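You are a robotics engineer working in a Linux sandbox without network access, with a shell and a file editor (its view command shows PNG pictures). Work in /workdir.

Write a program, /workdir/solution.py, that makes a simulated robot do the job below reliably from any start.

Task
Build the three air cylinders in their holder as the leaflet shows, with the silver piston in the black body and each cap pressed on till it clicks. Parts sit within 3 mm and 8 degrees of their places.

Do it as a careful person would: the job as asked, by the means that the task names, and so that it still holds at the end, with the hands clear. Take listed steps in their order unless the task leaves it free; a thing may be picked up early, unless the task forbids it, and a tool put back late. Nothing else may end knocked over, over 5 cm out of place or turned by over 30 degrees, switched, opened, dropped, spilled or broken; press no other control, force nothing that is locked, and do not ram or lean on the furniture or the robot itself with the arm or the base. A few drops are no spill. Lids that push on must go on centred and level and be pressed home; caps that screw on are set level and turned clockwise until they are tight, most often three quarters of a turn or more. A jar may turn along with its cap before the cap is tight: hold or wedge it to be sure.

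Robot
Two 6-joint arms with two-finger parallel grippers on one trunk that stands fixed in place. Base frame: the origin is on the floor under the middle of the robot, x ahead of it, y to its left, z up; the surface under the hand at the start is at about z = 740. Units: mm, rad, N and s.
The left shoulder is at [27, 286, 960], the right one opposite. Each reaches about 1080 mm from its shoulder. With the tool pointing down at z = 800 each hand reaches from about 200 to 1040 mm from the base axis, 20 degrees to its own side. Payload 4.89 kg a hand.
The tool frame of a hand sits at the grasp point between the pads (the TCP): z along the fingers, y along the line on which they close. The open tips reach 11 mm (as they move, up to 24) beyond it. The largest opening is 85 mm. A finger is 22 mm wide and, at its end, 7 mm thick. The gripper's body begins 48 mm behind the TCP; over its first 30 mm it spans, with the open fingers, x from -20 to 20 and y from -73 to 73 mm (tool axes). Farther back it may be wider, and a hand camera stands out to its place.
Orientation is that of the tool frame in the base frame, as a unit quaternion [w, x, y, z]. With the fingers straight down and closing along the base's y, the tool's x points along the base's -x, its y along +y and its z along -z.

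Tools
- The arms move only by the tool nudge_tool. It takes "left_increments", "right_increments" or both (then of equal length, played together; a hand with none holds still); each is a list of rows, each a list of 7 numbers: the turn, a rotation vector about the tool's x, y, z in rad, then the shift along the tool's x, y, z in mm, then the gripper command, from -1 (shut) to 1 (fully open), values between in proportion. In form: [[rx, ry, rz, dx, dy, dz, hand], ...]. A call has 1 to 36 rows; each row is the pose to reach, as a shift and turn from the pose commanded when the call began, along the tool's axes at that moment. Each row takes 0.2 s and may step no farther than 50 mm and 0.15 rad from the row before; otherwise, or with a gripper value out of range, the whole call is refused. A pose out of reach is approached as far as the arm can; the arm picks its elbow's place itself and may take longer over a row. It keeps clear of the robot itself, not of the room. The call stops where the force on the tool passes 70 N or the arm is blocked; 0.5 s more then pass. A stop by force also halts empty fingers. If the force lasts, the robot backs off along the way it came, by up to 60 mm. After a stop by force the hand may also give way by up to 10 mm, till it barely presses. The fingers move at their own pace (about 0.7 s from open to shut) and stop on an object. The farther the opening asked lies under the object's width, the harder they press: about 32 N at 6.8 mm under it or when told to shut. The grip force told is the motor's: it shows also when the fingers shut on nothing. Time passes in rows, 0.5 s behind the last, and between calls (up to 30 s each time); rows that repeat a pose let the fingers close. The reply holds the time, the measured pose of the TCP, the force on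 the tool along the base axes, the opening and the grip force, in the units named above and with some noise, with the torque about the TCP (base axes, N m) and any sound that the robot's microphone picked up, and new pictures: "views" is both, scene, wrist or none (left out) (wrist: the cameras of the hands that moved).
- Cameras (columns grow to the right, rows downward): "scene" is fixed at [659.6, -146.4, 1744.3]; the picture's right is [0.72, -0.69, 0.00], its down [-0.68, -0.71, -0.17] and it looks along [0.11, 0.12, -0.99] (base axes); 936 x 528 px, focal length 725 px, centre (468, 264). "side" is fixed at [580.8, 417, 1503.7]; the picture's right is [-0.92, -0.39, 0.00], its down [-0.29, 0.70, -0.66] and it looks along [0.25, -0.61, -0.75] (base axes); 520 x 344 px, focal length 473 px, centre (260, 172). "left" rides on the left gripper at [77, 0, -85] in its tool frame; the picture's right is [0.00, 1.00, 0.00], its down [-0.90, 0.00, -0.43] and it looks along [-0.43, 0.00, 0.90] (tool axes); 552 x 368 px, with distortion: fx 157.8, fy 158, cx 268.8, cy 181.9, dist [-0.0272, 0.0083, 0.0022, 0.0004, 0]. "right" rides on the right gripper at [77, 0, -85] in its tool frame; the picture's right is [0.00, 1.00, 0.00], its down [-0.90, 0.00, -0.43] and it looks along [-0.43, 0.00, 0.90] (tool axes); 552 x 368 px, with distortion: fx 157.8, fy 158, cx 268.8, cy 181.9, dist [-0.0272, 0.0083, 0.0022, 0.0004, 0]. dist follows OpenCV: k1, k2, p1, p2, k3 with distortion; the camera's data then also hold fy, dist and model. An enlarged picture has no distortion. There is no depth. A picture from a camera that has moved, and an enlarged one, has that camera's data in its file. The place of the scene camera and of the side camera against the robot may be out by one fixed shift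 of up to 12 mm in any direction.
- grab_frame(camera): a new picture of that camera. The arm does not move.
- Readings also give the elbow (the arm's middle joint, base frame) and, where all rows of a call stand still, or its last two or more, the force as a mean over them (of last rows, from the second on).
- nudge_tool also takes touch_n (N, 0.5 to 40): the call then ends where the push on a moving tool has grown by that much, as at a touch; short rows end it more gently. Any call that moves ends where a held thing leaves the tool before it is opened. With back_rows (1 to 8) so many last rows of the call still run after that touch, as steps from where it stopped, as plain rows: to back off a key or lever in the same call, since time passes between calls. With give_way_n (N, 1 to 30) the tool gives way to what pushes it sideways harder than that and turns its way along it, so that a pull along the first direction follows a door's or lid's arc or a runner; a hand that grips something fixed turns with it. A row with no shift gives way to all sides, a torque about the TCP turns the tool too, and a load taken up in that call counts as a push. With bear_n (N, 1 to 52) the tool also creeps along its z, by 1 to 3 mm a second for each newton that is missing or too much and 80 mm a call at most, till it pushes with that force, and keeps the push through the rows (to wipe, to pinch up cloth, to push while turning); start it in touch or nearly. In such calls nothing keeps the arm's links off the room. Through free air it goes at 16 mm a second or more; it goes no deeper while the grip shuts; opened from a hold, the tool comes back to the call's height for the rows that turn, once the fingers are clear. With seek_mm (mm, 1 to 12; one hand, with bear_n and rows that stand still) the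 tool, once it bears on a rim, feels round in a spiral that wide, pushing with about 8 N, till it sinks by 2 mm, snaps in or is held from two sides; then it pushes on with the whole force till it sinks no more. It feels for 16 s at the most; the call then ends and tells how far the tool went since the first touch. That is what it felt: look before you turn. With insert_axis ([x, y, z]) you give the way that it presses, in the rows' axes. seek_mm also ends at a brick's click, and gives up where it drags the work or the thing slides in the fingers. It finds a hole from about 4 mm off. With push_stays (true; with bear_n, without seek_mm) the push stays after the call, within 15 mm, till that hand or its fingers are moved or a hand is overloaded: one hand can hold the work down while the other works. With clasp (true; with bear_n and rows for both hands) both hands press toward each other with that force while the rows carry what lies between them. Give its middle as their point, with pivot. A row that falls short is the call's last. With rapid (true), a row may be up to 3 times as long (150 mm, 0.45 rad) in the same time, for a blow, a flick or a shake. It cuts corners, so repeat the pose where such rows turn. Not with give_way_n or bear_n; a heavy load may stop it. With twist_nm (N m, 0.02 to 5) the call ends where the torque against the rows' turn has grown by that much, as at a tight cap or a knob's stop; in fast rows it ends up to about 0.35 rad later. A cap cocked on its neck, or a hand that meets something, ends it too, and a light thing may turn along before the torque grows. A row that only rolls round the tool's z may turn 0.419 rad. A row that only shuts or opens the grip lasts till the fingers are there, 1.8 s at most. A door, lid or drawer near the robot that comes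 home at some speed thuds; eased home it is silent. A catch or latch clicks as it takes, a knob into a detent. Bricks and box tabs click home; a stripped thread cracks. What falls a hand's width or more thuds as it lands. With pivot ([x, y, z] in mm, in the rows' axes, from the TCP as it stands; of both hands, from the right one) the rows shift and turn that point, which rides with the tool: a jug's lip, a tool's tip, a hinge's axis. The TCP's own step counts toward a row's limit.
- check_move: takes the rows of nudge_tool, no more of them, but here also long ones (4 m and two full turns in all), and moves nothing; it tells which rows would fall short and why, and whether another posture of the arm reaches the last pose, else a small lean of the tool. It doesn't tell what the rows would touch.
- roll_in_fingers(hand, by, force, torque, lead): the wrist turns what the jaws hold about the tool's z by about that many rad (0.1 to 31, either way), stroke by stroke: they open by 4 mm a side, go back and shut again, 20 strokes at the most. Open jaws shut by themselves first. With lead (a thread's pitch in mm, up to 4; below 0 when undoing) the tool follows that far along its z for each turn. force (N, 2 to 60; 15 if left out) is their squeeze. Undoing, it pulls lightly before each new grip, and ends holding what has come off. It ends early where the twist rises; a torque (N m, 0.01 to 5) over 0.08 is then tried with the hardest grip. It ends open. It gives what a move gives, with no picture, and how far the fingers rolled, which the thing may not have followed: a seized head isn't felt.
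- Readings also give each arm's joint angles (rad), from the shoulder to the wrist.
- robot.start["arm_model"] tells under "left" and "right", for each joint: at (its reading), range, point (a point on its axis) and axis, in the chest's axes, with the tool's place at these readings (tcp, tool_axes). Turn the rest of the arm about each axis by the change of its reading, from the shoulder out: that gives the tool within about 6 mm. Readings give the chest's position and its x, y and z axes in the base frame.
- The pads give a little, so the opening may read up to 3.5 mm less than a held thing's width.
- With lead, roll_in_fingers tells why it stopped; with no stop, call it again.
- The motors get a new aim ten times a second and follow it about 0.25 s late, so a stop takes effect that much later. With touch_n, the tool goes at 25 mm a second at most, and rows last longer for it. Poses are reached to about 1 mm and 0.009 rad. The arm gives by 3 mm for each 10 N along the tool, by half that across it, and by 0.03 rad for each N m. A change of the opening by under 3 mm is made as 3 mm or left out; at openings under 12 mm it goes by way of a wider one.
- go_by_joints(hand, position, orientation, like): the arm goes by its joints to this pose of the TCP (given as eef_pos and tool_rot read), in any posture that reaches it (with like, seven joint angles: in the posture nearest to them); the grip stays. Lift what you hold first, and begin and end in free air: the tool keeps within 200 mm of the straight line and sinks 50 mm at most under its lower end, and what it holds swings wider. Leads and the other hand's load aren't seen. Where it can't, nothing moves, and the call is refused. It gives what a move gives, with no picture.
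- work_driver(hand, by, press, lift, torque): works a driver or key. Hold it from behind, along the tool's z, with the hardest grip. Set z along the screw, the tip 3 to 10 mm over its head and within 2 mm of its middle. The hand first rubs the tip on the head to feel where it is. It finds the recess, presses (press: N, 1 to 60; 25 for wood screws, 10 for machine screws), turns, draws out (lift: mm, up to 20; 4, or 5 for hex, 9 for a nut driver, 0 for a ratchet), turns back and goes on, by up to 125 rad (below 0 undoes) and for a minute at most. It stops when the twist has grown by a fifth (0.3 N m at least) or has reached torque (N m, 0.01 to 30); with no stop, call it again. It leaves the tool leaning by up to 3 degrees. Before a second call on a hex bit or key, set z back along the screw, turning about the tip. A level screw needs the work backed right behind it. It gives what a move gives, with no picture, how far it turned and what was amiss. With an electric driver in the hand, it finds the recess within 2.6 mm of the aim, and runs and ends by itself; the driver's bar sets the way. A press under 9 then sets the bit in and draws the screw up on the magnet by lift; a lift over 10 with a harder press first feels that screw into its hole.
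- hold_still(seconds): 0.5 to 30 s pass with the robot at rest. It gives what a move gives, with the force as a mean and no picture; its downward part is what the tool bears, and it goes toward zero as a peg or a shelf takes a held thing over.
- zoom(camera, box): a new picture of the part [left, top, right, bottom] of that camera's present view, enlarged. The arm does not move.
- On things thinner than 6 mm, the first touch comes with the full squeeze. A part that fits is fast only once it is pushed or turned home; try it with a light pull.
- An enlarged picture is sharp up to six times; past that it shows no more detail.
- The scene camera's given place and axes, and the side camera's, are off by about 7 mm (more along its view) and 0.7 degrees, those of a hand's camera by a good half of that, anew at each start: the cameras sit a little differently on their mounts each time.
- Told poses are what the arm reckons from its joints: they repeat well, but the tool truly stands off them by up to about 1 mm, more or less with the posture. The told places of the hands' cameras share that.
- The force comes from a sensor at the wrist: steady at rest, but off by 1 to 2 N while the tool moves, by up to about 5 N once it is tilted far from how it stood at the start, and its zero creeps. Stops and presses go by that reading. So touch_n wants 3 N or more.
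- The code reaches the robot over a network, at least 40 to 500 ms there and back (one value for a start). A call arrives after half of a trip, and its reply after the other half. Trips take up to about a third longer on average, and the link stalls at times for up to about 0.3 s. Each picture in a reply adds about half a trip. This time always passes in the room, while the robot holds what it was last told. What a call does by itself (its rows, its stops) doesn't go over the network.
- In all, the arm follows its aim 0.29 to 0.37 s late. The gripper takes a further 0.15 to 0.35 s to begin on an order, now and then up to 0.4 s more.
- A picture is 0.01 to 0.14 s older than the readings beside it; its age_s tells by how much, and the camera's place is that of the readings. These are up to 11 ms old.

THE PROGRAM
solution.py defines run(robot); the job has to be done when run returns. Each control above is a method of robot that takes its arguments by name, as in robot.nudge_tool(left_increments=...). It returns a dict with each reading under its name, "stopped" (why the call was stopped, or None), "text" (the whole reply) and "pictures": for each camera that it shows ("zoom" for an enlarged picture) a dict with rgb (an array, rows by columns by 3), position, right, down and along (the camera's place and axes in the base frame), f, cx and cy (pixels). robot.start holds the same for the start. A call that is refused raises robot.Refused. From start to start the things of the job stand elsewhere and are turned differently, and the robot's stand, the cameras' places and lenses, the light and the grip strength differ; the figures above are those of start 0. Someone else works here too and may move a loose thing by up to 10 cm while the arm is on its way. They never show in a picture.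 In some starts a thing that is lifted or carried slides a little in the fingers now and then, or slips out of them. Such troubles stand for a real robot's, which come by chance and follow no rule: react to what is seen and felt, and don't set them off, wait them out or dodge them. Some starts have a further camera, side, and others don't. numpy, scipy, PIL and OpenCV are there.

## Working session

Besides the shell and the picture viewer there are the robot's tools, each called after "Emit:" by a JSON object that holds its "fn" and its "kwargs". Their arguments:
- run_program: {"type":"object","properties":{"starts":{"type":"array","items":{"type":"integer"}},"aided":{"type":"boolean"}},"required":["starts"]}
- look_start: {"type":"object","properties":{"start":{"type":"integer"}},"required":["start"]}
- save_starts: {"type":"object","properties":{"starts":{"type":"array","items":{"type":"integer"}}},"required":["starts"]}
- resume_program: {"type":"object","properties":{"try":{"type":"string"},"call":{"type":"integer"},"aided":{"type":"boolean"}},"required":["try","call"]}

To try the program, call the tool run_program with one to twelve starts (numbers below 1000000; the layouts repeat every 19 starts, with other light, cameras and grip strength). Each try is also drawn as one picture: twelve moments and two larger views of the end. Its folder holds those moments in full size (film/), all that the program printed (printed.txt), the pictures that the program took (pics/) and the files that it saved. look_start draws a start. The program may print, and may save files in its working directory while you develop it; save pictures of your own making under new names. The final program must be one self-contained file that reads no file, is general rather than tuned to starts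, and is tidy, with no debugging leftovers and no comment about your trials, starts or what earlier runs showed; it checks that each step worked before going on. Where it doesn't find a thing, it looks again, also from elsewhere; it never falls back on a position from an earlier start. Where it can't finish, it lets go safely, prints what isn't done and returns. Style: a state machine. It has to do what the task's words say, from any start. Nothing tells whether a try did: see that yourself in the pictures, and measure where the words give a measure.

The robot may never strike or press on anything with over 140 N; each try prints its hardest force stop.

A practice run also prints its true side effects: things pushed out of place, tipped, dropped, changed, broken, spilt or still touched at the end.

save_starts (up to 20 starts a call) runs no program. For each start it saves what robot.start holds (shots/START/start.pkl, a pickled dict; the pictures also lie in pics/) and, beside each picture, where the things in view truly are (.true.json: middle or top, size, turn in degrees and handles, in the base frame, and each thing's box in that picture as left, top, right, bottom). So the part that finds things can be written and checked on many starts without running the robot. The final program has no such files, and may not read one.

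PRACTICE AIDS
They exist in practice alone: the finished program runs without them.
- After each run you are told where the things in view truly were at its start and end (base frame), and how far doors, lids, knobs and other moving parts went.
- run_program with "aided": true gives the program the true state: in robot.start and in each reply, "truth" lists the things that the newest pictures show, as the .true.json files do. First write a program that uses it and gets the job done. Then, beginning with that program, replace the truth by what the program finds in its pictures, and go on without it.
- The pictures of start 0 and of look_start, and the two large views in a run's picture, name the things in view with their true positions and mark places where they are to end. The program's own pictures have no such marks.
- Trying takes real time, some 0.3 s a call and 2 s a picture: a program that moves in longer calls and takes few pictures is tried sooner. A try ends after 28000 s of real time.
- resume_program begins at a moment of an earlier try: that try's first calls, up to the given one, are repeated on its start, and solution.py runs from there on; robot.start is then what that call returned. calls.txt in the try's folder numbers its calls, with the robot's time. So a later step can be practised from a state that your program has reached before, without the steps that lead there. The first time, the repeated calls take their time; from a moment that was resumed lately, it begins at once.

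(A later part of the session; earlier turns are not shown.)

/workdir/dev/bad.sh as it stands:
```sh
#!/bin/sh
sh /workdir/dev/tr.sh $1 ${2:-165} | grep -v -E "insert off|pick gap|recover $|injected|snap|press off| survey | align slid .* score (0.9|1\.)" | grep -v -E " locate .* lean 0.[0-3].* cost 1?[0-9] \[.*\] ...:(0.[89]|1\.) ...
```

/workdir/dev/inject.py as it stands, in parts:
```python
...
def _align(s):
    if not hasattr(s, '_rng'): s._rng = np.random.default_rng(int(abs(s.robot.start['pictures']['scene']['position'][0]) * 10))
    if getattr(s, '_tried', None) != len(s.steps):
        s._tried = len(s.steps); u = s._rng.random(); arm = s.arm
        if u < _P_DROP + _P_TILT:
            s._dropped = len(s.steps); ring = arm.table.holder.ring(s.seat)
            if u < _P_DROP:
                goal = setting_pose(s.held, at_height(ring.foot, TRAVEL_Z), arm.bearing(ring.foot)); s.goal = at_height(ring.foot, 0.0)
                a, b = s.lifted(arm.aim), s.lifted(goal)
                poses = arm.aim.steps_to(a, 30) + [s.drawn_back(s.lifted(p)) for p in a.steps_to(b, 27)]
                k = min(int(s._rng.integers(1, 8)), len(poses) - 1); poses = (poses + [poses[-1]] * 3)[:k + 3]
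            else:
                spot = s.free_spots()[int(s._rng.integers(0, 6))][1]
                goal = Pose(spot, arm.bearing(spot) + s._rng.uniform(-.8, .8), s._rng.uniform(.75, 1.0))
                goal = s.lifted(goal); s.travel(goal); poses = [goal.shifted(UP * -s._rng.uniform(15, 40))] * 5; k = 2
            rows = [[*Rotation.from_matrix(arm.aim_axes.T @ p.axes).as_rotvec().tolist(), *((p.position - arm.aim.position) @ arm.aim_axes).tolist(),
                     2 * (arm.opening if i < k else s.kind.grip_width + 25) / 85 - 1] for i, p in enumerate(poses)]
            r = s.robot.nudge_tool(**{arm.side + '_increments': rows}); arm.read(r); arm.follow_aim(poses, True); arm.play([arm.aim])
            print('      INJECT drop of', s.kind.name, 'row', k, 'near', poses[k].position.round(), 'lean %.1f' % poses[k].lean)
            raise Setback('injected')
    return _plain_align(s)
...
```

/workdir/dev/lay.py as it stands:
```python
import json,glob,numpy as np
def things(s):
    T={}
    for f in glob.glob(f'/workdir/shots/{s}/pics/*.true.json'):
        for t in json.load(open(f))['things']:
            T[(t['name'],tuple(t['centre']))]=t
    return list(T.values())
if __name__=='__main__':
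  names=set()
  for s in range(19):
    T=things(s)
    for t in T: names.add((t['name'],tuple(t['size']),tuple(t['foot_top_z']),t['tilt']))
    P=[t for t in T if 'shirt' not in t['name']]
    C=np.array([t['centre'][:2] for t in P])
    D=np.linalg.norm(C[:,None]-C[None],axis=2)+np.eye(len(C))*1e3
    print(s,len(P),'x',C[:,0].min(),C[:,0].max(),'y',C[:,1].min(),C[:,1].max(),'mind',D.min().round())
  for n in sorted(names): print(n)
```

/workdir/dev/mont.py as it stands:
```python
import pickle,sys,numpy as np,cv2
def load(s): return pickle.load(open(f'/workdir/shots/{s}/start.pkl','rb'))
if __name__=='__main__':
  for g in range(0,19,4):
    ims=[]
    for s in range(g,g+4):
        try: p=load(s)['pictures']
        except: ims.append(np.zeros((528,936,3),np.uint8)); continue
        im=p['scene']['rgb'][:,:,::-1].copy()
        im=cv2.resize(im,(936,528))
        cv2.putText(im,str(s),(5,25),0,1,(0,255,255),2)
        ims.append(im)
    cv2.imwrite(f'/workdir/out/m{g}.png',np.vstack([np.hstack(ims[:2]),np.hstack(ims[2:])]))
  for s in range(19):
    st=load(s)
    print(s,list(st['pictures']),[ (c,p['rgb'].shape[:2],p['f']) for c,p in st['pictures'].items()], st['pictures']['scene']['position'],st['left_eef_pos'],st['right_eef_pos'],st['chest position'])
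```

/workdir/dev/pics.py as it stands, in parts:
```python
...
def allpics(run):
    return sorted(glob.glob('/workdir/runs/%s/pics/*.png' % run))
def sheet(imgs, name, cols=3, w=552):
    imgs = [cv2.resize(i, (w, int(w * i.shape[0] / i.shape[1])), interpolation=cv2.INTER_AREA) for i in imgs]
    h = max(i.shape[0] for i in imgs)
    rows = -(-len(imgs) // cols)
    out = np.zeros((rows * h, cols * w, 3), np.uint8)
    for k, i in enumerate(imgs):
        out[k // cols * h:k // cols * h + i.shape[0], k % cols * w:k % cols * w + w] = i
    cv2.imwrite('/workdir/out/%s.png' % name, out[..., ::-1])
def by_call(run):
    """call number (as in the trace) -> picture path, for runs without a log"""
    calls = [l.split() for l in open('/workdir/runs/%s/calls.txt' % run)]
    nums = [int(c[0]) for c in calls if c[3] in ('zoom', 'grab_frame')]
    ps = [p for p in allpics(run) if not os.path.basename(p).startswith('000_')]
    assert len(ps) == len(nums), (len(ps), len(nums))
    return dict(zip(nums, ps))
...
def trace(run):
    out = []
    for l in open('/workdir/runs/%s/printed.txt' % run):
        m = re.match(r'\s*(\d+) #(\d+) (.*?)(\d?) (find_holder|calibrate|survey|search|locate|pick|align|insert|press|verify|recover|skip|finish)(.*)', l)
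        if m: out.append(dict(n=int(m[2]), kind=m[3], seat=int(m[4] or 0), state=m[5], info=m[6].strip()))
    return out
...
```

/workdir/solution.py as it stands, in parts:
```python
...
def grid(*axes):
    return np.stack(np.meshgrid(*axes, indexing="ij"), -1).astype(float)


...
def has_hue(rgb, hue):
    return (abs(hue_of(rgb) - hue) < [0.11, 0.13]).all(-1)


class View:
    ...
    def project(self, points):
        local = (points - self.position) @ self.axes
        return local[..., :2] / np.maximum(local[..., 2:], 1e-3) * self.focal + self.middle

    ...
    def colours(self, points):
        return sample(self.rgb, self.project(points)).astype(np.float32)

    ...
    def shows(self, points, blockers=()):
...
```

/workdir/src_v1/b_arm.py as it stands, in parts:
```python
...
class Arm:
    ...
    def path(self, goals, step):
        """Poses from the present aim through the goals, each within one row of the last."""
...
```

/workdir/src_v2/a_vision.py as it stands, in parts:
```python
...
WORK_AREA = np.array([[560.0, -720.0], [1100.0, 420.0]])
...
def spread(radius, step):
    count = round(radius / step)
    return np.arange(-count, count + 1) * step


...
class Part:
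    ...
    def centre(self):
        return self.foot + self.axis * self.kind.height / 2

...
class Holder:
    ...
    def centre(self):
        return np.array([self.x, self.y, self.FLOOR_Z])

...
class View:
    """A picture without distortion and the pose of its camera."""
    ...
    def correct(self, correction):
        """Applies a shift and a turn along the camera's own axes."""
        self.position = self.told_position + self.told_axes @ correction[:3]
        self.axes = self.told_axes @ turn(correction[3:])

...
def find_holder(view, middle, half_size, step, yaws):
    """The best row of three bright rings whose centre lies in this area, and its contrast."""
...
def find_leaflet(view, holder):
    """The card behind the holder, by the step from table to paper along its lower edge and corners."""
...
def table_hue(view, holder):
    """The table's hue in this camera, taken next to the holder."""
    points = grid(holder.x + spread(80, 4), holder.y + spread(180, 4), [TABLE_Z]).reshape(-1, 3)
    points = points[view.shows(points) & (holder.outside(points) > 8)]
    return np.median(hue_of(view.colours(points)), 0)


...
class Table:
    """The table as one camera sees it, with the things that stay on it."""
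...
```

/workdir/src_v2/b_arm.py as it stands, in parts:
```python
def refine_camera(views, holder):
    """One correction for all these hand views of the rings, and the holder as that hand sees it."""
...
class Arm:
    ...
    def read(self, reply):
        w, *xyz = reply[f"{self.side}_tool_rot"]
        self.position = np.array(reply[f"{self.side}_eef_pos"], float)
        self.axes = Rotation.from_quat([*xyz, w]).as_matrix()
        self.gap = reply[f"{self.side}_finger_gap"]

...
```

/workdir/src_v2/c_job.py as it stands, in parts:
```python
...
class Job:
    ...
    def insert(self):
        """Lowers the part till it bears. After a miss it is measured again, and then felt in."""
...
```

```bash
cd /workdir; grep -l "leant" runs/*/printed.txt; cat > dev/logs.py <<'E'
import pickle, cv2, numpy as np, sys, re
sys.path[:0] = ['/workdir', '/workdir/dev']
from scipy.spatial.transform import Rotation as Rot
from pics import sheet, draw
class Log:
    def __init__(s, run):
        s.run = run; s.L = pickle.load(open('/workdir/runs/%s/log.pkl' % run, 'rb')); s.cal = {}
        s.T = []
        for l in open('/workdir/runs/%s/printed.txt' % run):
            m = re.match(r'\s*(\d+) #(\d+) (.*?)(\d?) (find_holder|calibrate|survey|search|locate|pick|set_down|align|insert|press|verify|recover|skip|finish)(.*)', l)
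            if m: s.T.append(dict(n=int(m[2]), kind=m[3], seat=int(m[4] or 0), state=m[5], info=m[6].strip()))
        for a, b in zip(s.T, s.T[1:] + [dict(n=len(s.L))]): a['end'] = b['n']
    def pic(s, k):
        p = dict(next(iter(s.L[k][2]['pictures'].values()))); p['rgb'] = cv2.imdecode(p['rgb'], 1); return p
    def shots(s, t): return [k for k in range(t['n'], t['end']) if s.L[k][0] in ('zoom', 'grab_frame')]
    def hand(s, k, side):
        while side + '_eef_pos' not in s.L[k][2]: k -= 1
        r = s.L[k][2]; q = r[side + '_tool_rot']
        return np.array(r[side + '_eef_pos']), Rot.from_quat([*q[1:], q[0]]).as_matrix(), r[side + '_finger_gap']
    def calibrate(s, S):
        v = S.View(s.pic(s.shots(s.T[0])[0])); s.scene_holder, _ = S.find_holder(v, S.WORK_AREA.mean(0), np.ptp(S.WORK_AREA, axis=0) / 2 - 70, 2, S.spread(0.5, 0.035))
        leaflet = S.find_leaflet(v, s.scene_holder); ks = s.shots(s.T[1])
        for side in ('left', 'right'):
            views = [S.View(s.pic(k), np.zeros(6), s.hand(k, side)) for k in ks if s.L[k][1]['camera'] == side]
            c, h = S.refine_camera(views, S.find_holder(views[0], s.scene_holder.centre[:2], (45, 45), 1, [s.scene_holder.yaw])[0])
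            s.cal[side] = (c, h, np.median([S.table_hue(v, h) for v in views], 0))
        s.holder = h; s.shift = h.centre - s.scene_holder.centre
        s.leaflet = S.replace(leaflet, x=leaflet.x + s.shift[0], y=leaflet.y + s.shift[1]); s.S = S
        return s
    def view(s, k):
        S = s.S; side = s.L[k][1]['camera']
        if side == 'scene':
            v = S.View(s.pic(k)); v.correct(np.r_[s.shift @ v.told_axes, 0, 0, 0]); return v
        return S.View(s.pic(k), s.cal[side][0], s.hand(k, side))
    def table(s, k):
        c, h, hue = s.cal[s.L[k][1]['camera']]; return s.S.Table(hue, h, s.leaflet)
    def truth(s, k): return s.L[k][2].get('truth') or []
E
python - <<'E'
import sys; sys.path.insert(0,'/workdir/dev')
from logs import *
g=Log('007_start35')
for k,(n,kw,r) in enumerate(g.L):
    if 'leant' in r.get('text',''): 
        p,R,_=g.hand(k,'right'); print(k,p,R[:,2].round(2),r['right_elbow'], (p-242*R[:,2]).round())
for run in ('007_start32','006_start24','007_start33'):
    g=Log(run); ys=[(g.hand(k,'right')[0]-242*g.hand(k,'right')[1][:,2]).round().tolist() for k in range(len(g.L))]; print(run,min(ys,key=lambda p:p[1]))
g=Log('007_start30'); ims=[]
for t in g.T:
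    if t['n'] in (499,541,569,623): 
        for k in g.shots(t): ims.append(g.pic(k)['rgb'][104:264,156:396])
    if t['state']=='pick' and t['n'] in (503,545,573,627): ims.append(g.pic(g.shots(t)[0])['rgb'])
print(len(ims)); sheet([cv2.resize(i,(552,368),interpolation=cv2.INTER_CUBIC) for i in ims],'spring',3,480)
E
```

```text
runs/007_start35/printed.txt
287 [ 858.4 -481.3  891.6] [ 0.01  0.   -1.  ] [364.9, -488.8, 1248.1] [ 856. -482. 1134.]
288 [ 858.5 -481.3  891.7] [ 0.01  0.   -1.  ] [364.9, -488.8, 1248.1] [ 856. -482. 1134.]
289 [ 399.2 -333.5  981.4] [-0. -0. -1.] [-81.1, -392.9, 1360.0] [ 400. -333. 1223.]
305 [ 923.9 -483.8  889.7] [ 0.14 -0.02 -0.99] [394.2, -492.8, 1211.9] [ 889. -480. 1129.]
306 [ 924.3 -484.   889.9] [ 0.14 -0.02 -0.99] [395.1, -493.0, 1212.0] [ 890. -480. 1129.]
307 [ 400.5 -330.3  980.7] [-0.  0. -1.] [-77.9, -394.1, 1361.2] [ 401. -331. 1223.]
333 [ 799.8 -472.7  890.2] [-0. -0. -1.] [323.0, -480.9, 1288.1] [ 800. -472. 1132.]
351 [ 862.3 -481.4  895.5] [ 0.01 -0.   -1.  ] [368.1, -489.9, 1245.0] [ 861. -481. 1137.]
352 [ 862.3 -481.5  895.5] [ 0.01 -0.   -1.  ] [367.9, -489.1, 1245.0] [ 861. -481. 1137.]
353 [ 920.4 -209.7  842.5] [ 0.04  0.01 -1.  ] [438.0, -380.1, 1149.6] [ 911. -212. 1084.]
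007_start32 [762.0, -598.0, 1075.0]
006_start24 [932.0, -526.0, 1053.0]
007_start33 [921.0, -493.0, 1064.0]
12
```

View /workdir/out/spring.png

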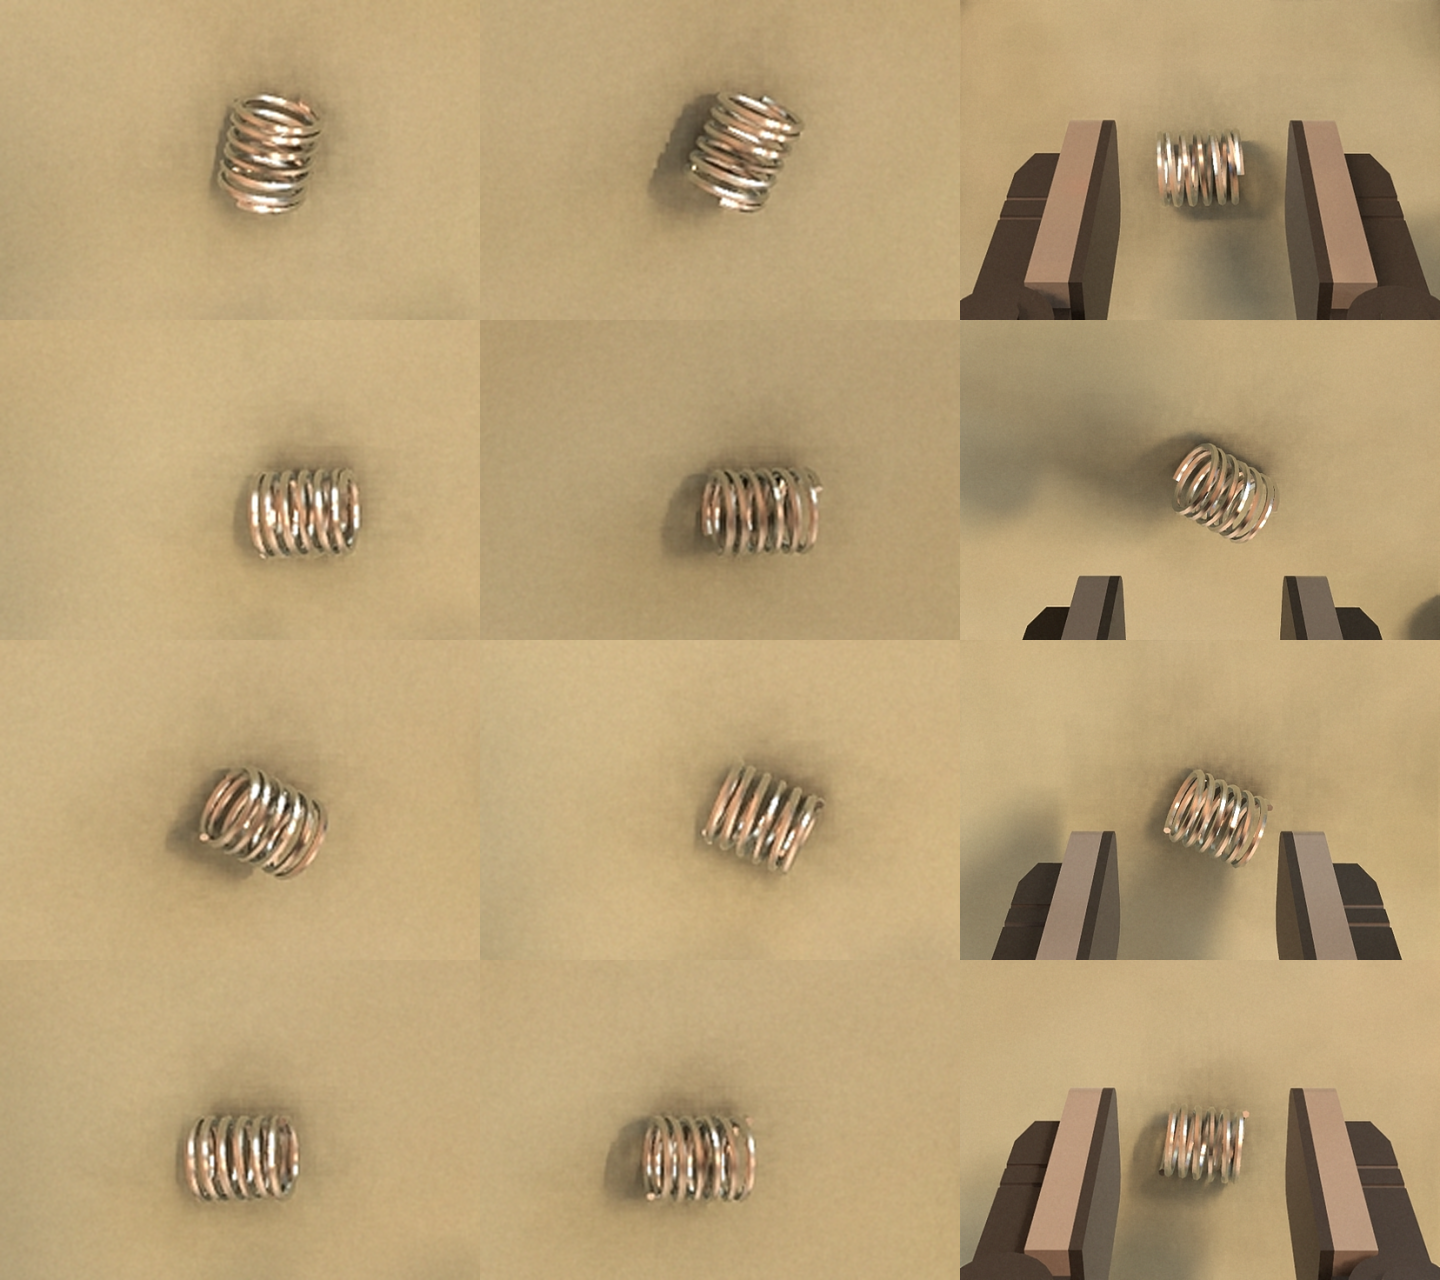

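```bash
cd /workdir; python - <<'E'
import sys; sys.path.insert(0,'/workdir/dev')
from logs import *
import glob
ims=[]
for run in ('007_start35','007_start32'):
    for c in ('scene','right','side'):
        f=glob.glob('/workdir/runs/%s/pics/000_%s.png'%(run,c))
        ims.append(cv2.imread(f[0])[...,::-1] if f else np.zeros((10,15,3),np.uint8))
sheet(ims,'wall',3,520)
import solution as S
from mont import load
from lay import things
for s in range(19):
    st=load(s); v=S.View(st['pictures']['scene']); h,_=S.find_holder(v,S.WORK_AREA.mean(0),(200,500),2,[0.]); lf=S.find_leaflet(v,h); hue=S.table_hue(v,h)
    sp=S.grid(np.arange(620,1000,10),np.arange(-900,500,10),[740])[:,:,0]
    ok=v.shows(sp,[lf]); bare=ok&S.has_hue(v.colours(sp),hue); col=bare.sum(0)/np.maximum(ok.sum(0),1); ys=sp[0,:,1]
    good=ys[(col>.6)&(ok.sum(0)>4)]
    print(s,round(h.y),'edge',good.min()-round(h.y),'seen to',ys[ok.sum(0)>4].min()-round(h.y),'left',good.max()-round(h.y),'part',min(t['centre'][1] for t in things(s))-round(h.y), round(lf.x-h.x), round(lf.y-h.y))
E
```

```text
0 -150 edge -520.0 seen to -520.0 left 620.0 part -295.0 142 20
1 -14 edge -656.0 seen to -656.0 left 404.0 part -267.0 121 -48
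2 -68 edge -572.0 seen to -792.0 left 348.0 part -299.0 139 -12
3 -106 edge -574.0 seen to -794.0 left 596.0 part -252.0 136 -28
4 -74 edge -436.0 seen to -706.0 left 474.0 part -328.0 145 -12
5 -168 edge -562.0 seen to -732.0 left 458.0 part -316.0 136 32
6 -70 edge -600.0 seen to -600.0 left 470.0 part -246.0 154 -100
7 -2 edge -728.0 seen to -838.0 left 452.0 part -245.0 142 48
8 -158 edge -562.0 seen to -742.0 left 468.0 part -223.0 130 -12
9 -58 edge -562.0 seen to -752.0 left 458.0 part -303.0 130 -36
10 -104 edge -566.0 seen to -756.0 left 594.0 part -309.0 136 4
11 -146 edge -564.0 seen to -754.0 left 566.0 part -266.0 145 76
12 -160 edge -570.0 seen to -740.0 left 460.0 part -295.0 139 -20
13 -164 edge -576.0 seen to -736.0 left 464.0 part -380.0 130 -56
14 -108 edge -512.0 seen to -512.0 left 388.0 part -331.0 118 -68
15 -54 edge -566.0 seen to -656.0 left 454.0 part -223.0 136 -16
16 -56 edge -524.0 seen to -824.0 left 466.0 part -189.0 139 60
17 -118 edge -572.0 seen to -752.0 left 468.0 part -352.0 124 -36
18 -54 edge -566.0 seen to -846.0 left 544.0 part -336.0 76 12
```

View /workdir/out/wall.png

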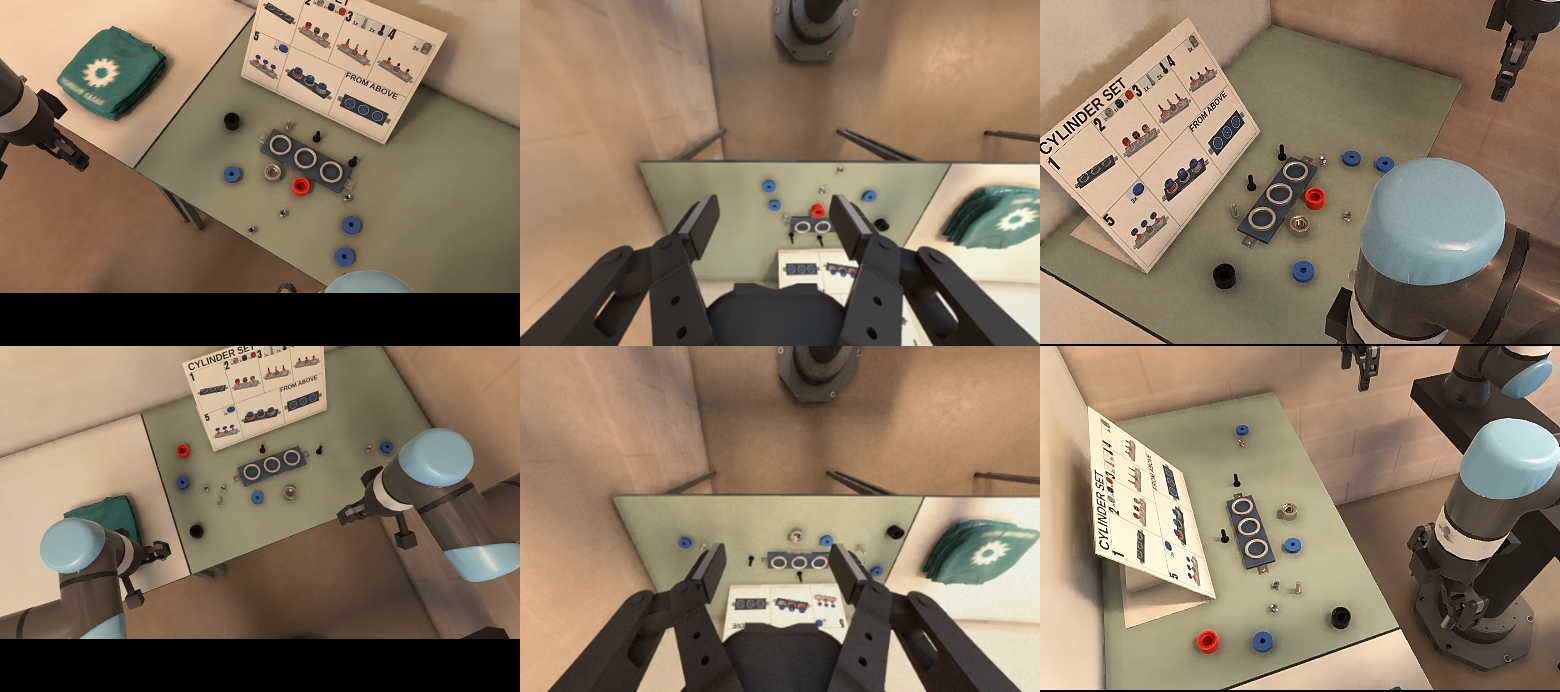

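```bash
cd /workdir; cat > dev/d1.py <<'E'
from logs import *
import solution as S
ims=[]
for run,ns in (('007_start30',(192,480)),('007_start31',(129,253)),('007_start32',(202,)),('007_start33',(469,)),('007_start34',(254,)),('007_start35',(189,))):
    g=Log(run); sv=[t for t in g.T if t['state']=='survey']
    a=g.pic(g.shots(sv[0])[0])['rgb']
    for n in ns:
        t=min(sv,key=lambda t:abs(t['n']-n)); k=g.shots(t)[0]; b=g.pic(k)['rgb']
        f=lambda i: cv2.GaussianBlur(np.sqrt(i.astype(np.float32)+4),(0,0),1)
        d=np.linalg.norm(f(a)-f(b),axis=2)
        v=S.View(g.pic(k)); c=v.project(np.array([820,-120,740.])).astype(int); x0=np.clip(c[0]-230,0,936-460); y0=np.clip(c[1]-170,0,528-340)
        im=np.hstack([b[y0:y0+340,x0:x0+460],np.clip(d*120,0,255).astype(np.uint8)[y0:y0+340,x0:x0+460,None].repeat(3,2)]); ims.append(im); print(run,t['n'],np.median(d))
sheet(ims,'diff',2,800)
E
cd dev; python d1.py
```

```text
007_start30 192 0.10580067
007_start30 480 0.10844323
007_start31 129 0.0886887
007_start31 253 0.091399714
007_start32 202 0.05625745
007_start33 469 0.08050887
007_start34 254 0.037104473
007_start35 114 0.04092513
```

View /workdir/out/diff.png

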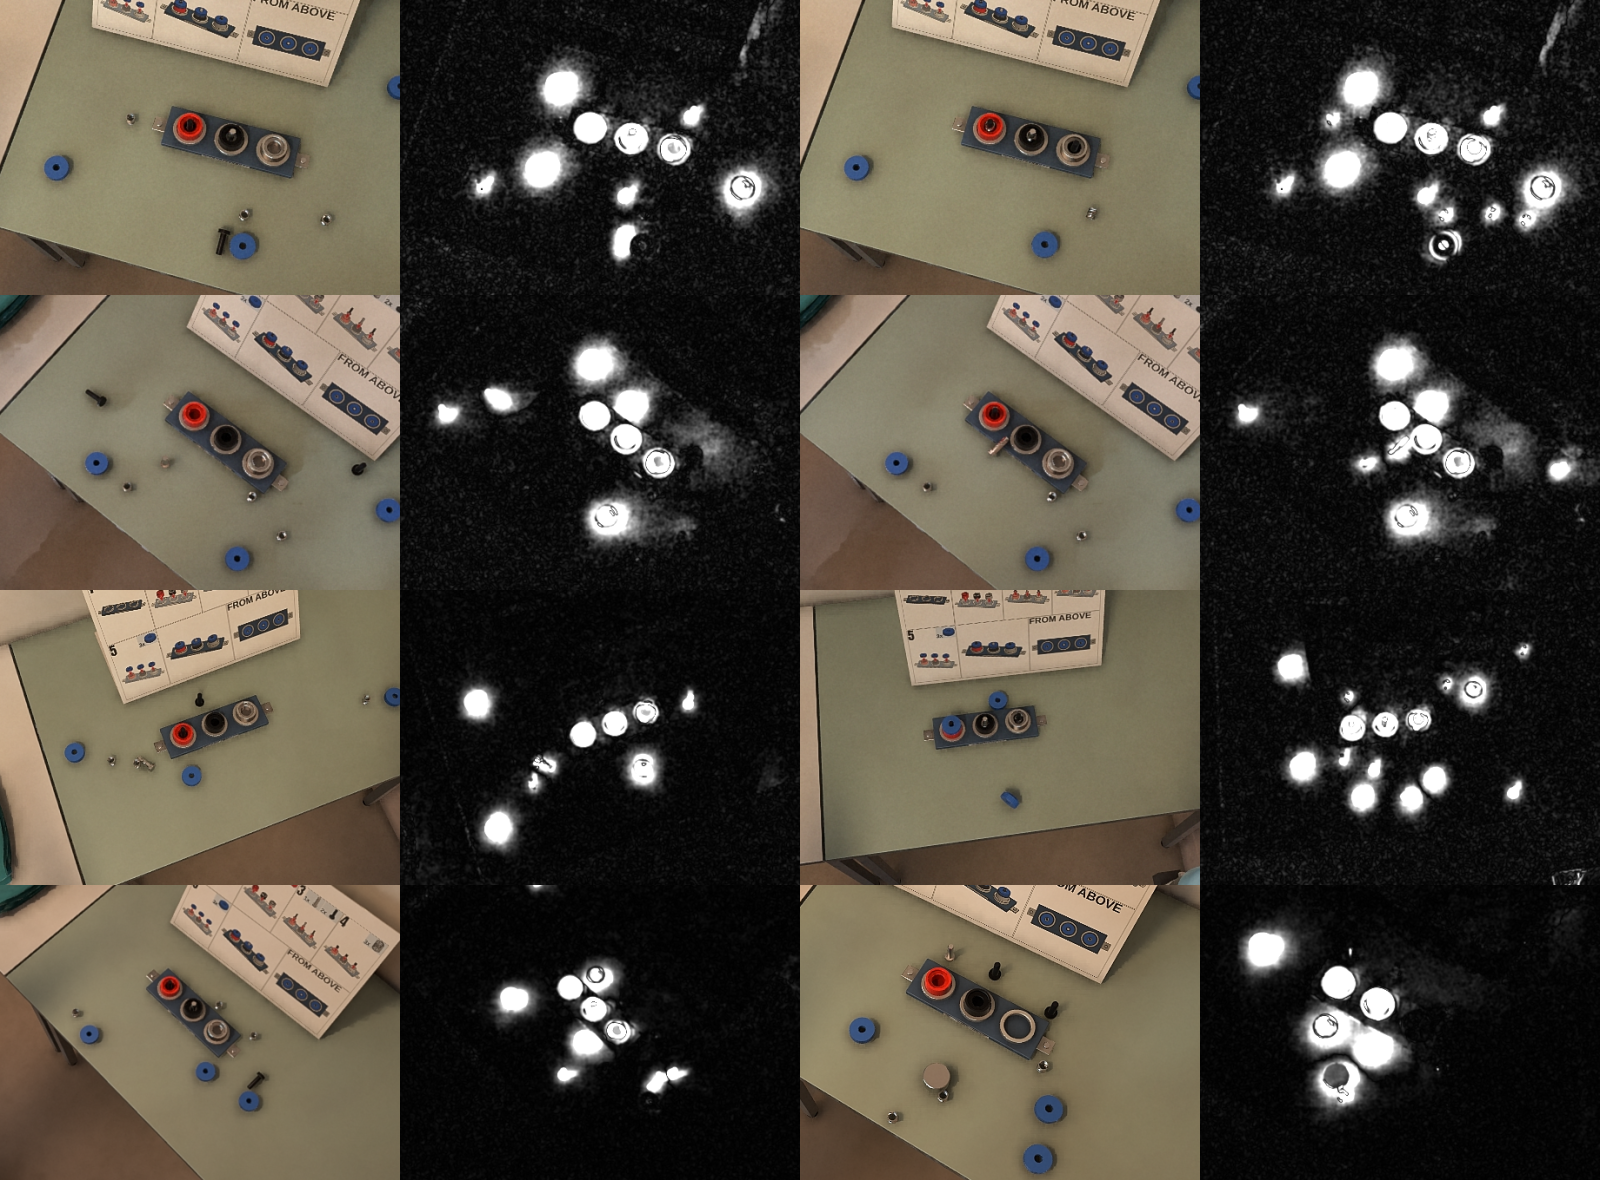

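```bash
cd /workdir/dev; cat > d2.py <<'E'
from logs import *
ims=[]
for run,ns in (('007_start33',(457,)),('007_start30',(780,)),('007_start35',(160,177)),('007_start34',(269,))):
    g=Log(run)
    for n in ns:
        i=[j for j,t in enumerate(g.T) if t['n']==n][0]
        ks=g.shots(g.T[i])+g.shots(g.T[i+1])
        ims+=[g.pic(k)['rgb'][64:304,96:456] for k in ks[:2]]+[g.pic(ks[2])['rgb']]
        print(run,g.T[i]['info'][:200],'|',g.T[i+1]['info'])
        for k in range(g.T[i+1]['n'],g.T[i+1]['end']+1):
            r=g.L[k][2]
            if 'right_eef_pos' in r: print('   ',k,r['right_eef_pos'],r['right_finger_gap'],r['right_grip_force'],r['right_contact_force'],r['stopped'])
sheet([cv2.resize(i,(552,368),interpolation=cv2.INTER_CUBIC) for i in ims],'fall',3,420)
E
python d2.py | cut -c1-230
```

```text
007_start33 right lean -0.80 yaw 2.36 cost 14 [ 674. -139.  760.] cca/90:0.83 -> PICK | 123:0.28 116:0.38 66:0.44 173:0.23 90:0.83 0:0.27 | gap 39.6
    461 [662.2, -126.7, 812.3] 51.7 0.0 [-2.1, 0.7, 0.4] None
    463 [662.2, -126.5, 774.9] 51.7 0.0 [-1.3, 1.5, 1.0] None
    464 [662.2, -126.5, 774.8] 39.6 33.7 [-1.5, 1.7, 1.0] None
    465 [661.6, -127.7, 845.1] 31.6 0.0 [-1.1, 0.7, 0.6] stopped in row 5 (right hand): the held thing left the tool; the commanded pose is now the measured one
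007_start30 right lean -0.80 yaw 2.19 cost 14 [ 732. -249.  760.] cca/90:0.83 -> PICK | 90:0.83 90:0.64 121:0.34 49:0.34 46:0.27 0:0.28 | gap 52.0
    784 [721.9, -235.1, 813.4] 52.0 0.2 [1.4, 0.7, 1.0] None
    786 [722.1, -235.3, 830.8] 52.0 0.1 [0.8, 1.0, 0.1] None
007_start35 right lean -0.80 yaw -0.79 cost 12 [ 673. -150.  760.] sbo/88:0.87 -> PICK | 161:0.30 174:0.36 141:0.33 88:0.87 158:0.26 160:0.37 0:0.21 | gap 39.2
    165 [683.5, -160.8, 813.9] 51.5 0.1 [-1.5, 0.4, -2.8] None
    167 [683.5, -160.6, 775.8] 51.5 0.1 [-1.3, 0.3, -2.1] None
    168 [683.5, -160.6, 775.9] 39.2 24.3 [-1.2, -0.2, -2.1] None
    169 [715.3, -332.9, 780.1] 39.2 23.6 [1.4, -0.5, 0.4] None
007_start35 right lean -0.80 yaw 0.18 cost 50 [ 732. -330.  751.] sbo/180:0.95 -> PICK | 180:0.95 157:0.49 157:0.52 171:0.66 166:0.48 168:0.54 0:0.53 | gap 39.6
    181 [740.0, -328.8, 796.4] 51.5 0.1 [0.3, 1.2, -2.3] None
    183 [740.0, -329.0, 765.1] 51.5 0.1 [-0.1, 1.4, -2.0] None
    184 [740.1, -329.1, 765.2] 39.6 29.4 [0.0, 1.5, -2.0] None
    185 [717.4, -326.7, 780.7] 39.6 29.2 [2.4, -0.1, 0.4] None
007_start34 right lean 0.60 yaw -0.02 cost 40 [ 821. -258.  748.] bpi/99:0.76 -> PICK | 99:0.76 99:0.75 68:0.33 66:0.34 84:0.11 116:0.29 0:0.16 | gap 9.9
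    273 [805.9, -256.8, 797.7] 22.1 0.0 [-0.5, 0.6, -0.1] None
    275 [806.7, -257.5, 767.8] 21.6 0.1 [-0.2, 1.2, 0.3] None
    276 [806.6, -257.5, 767.8] 9.9 18.4 [-0.2, 1.0, 0.2] None
    277 [788.5, -259.7, 843.7] 2.1 0.0 [-0.2, 0.9, 0.1] stopped in row 6 (right hand): the held thing left the tool; the commanded pose is now the measured one
```

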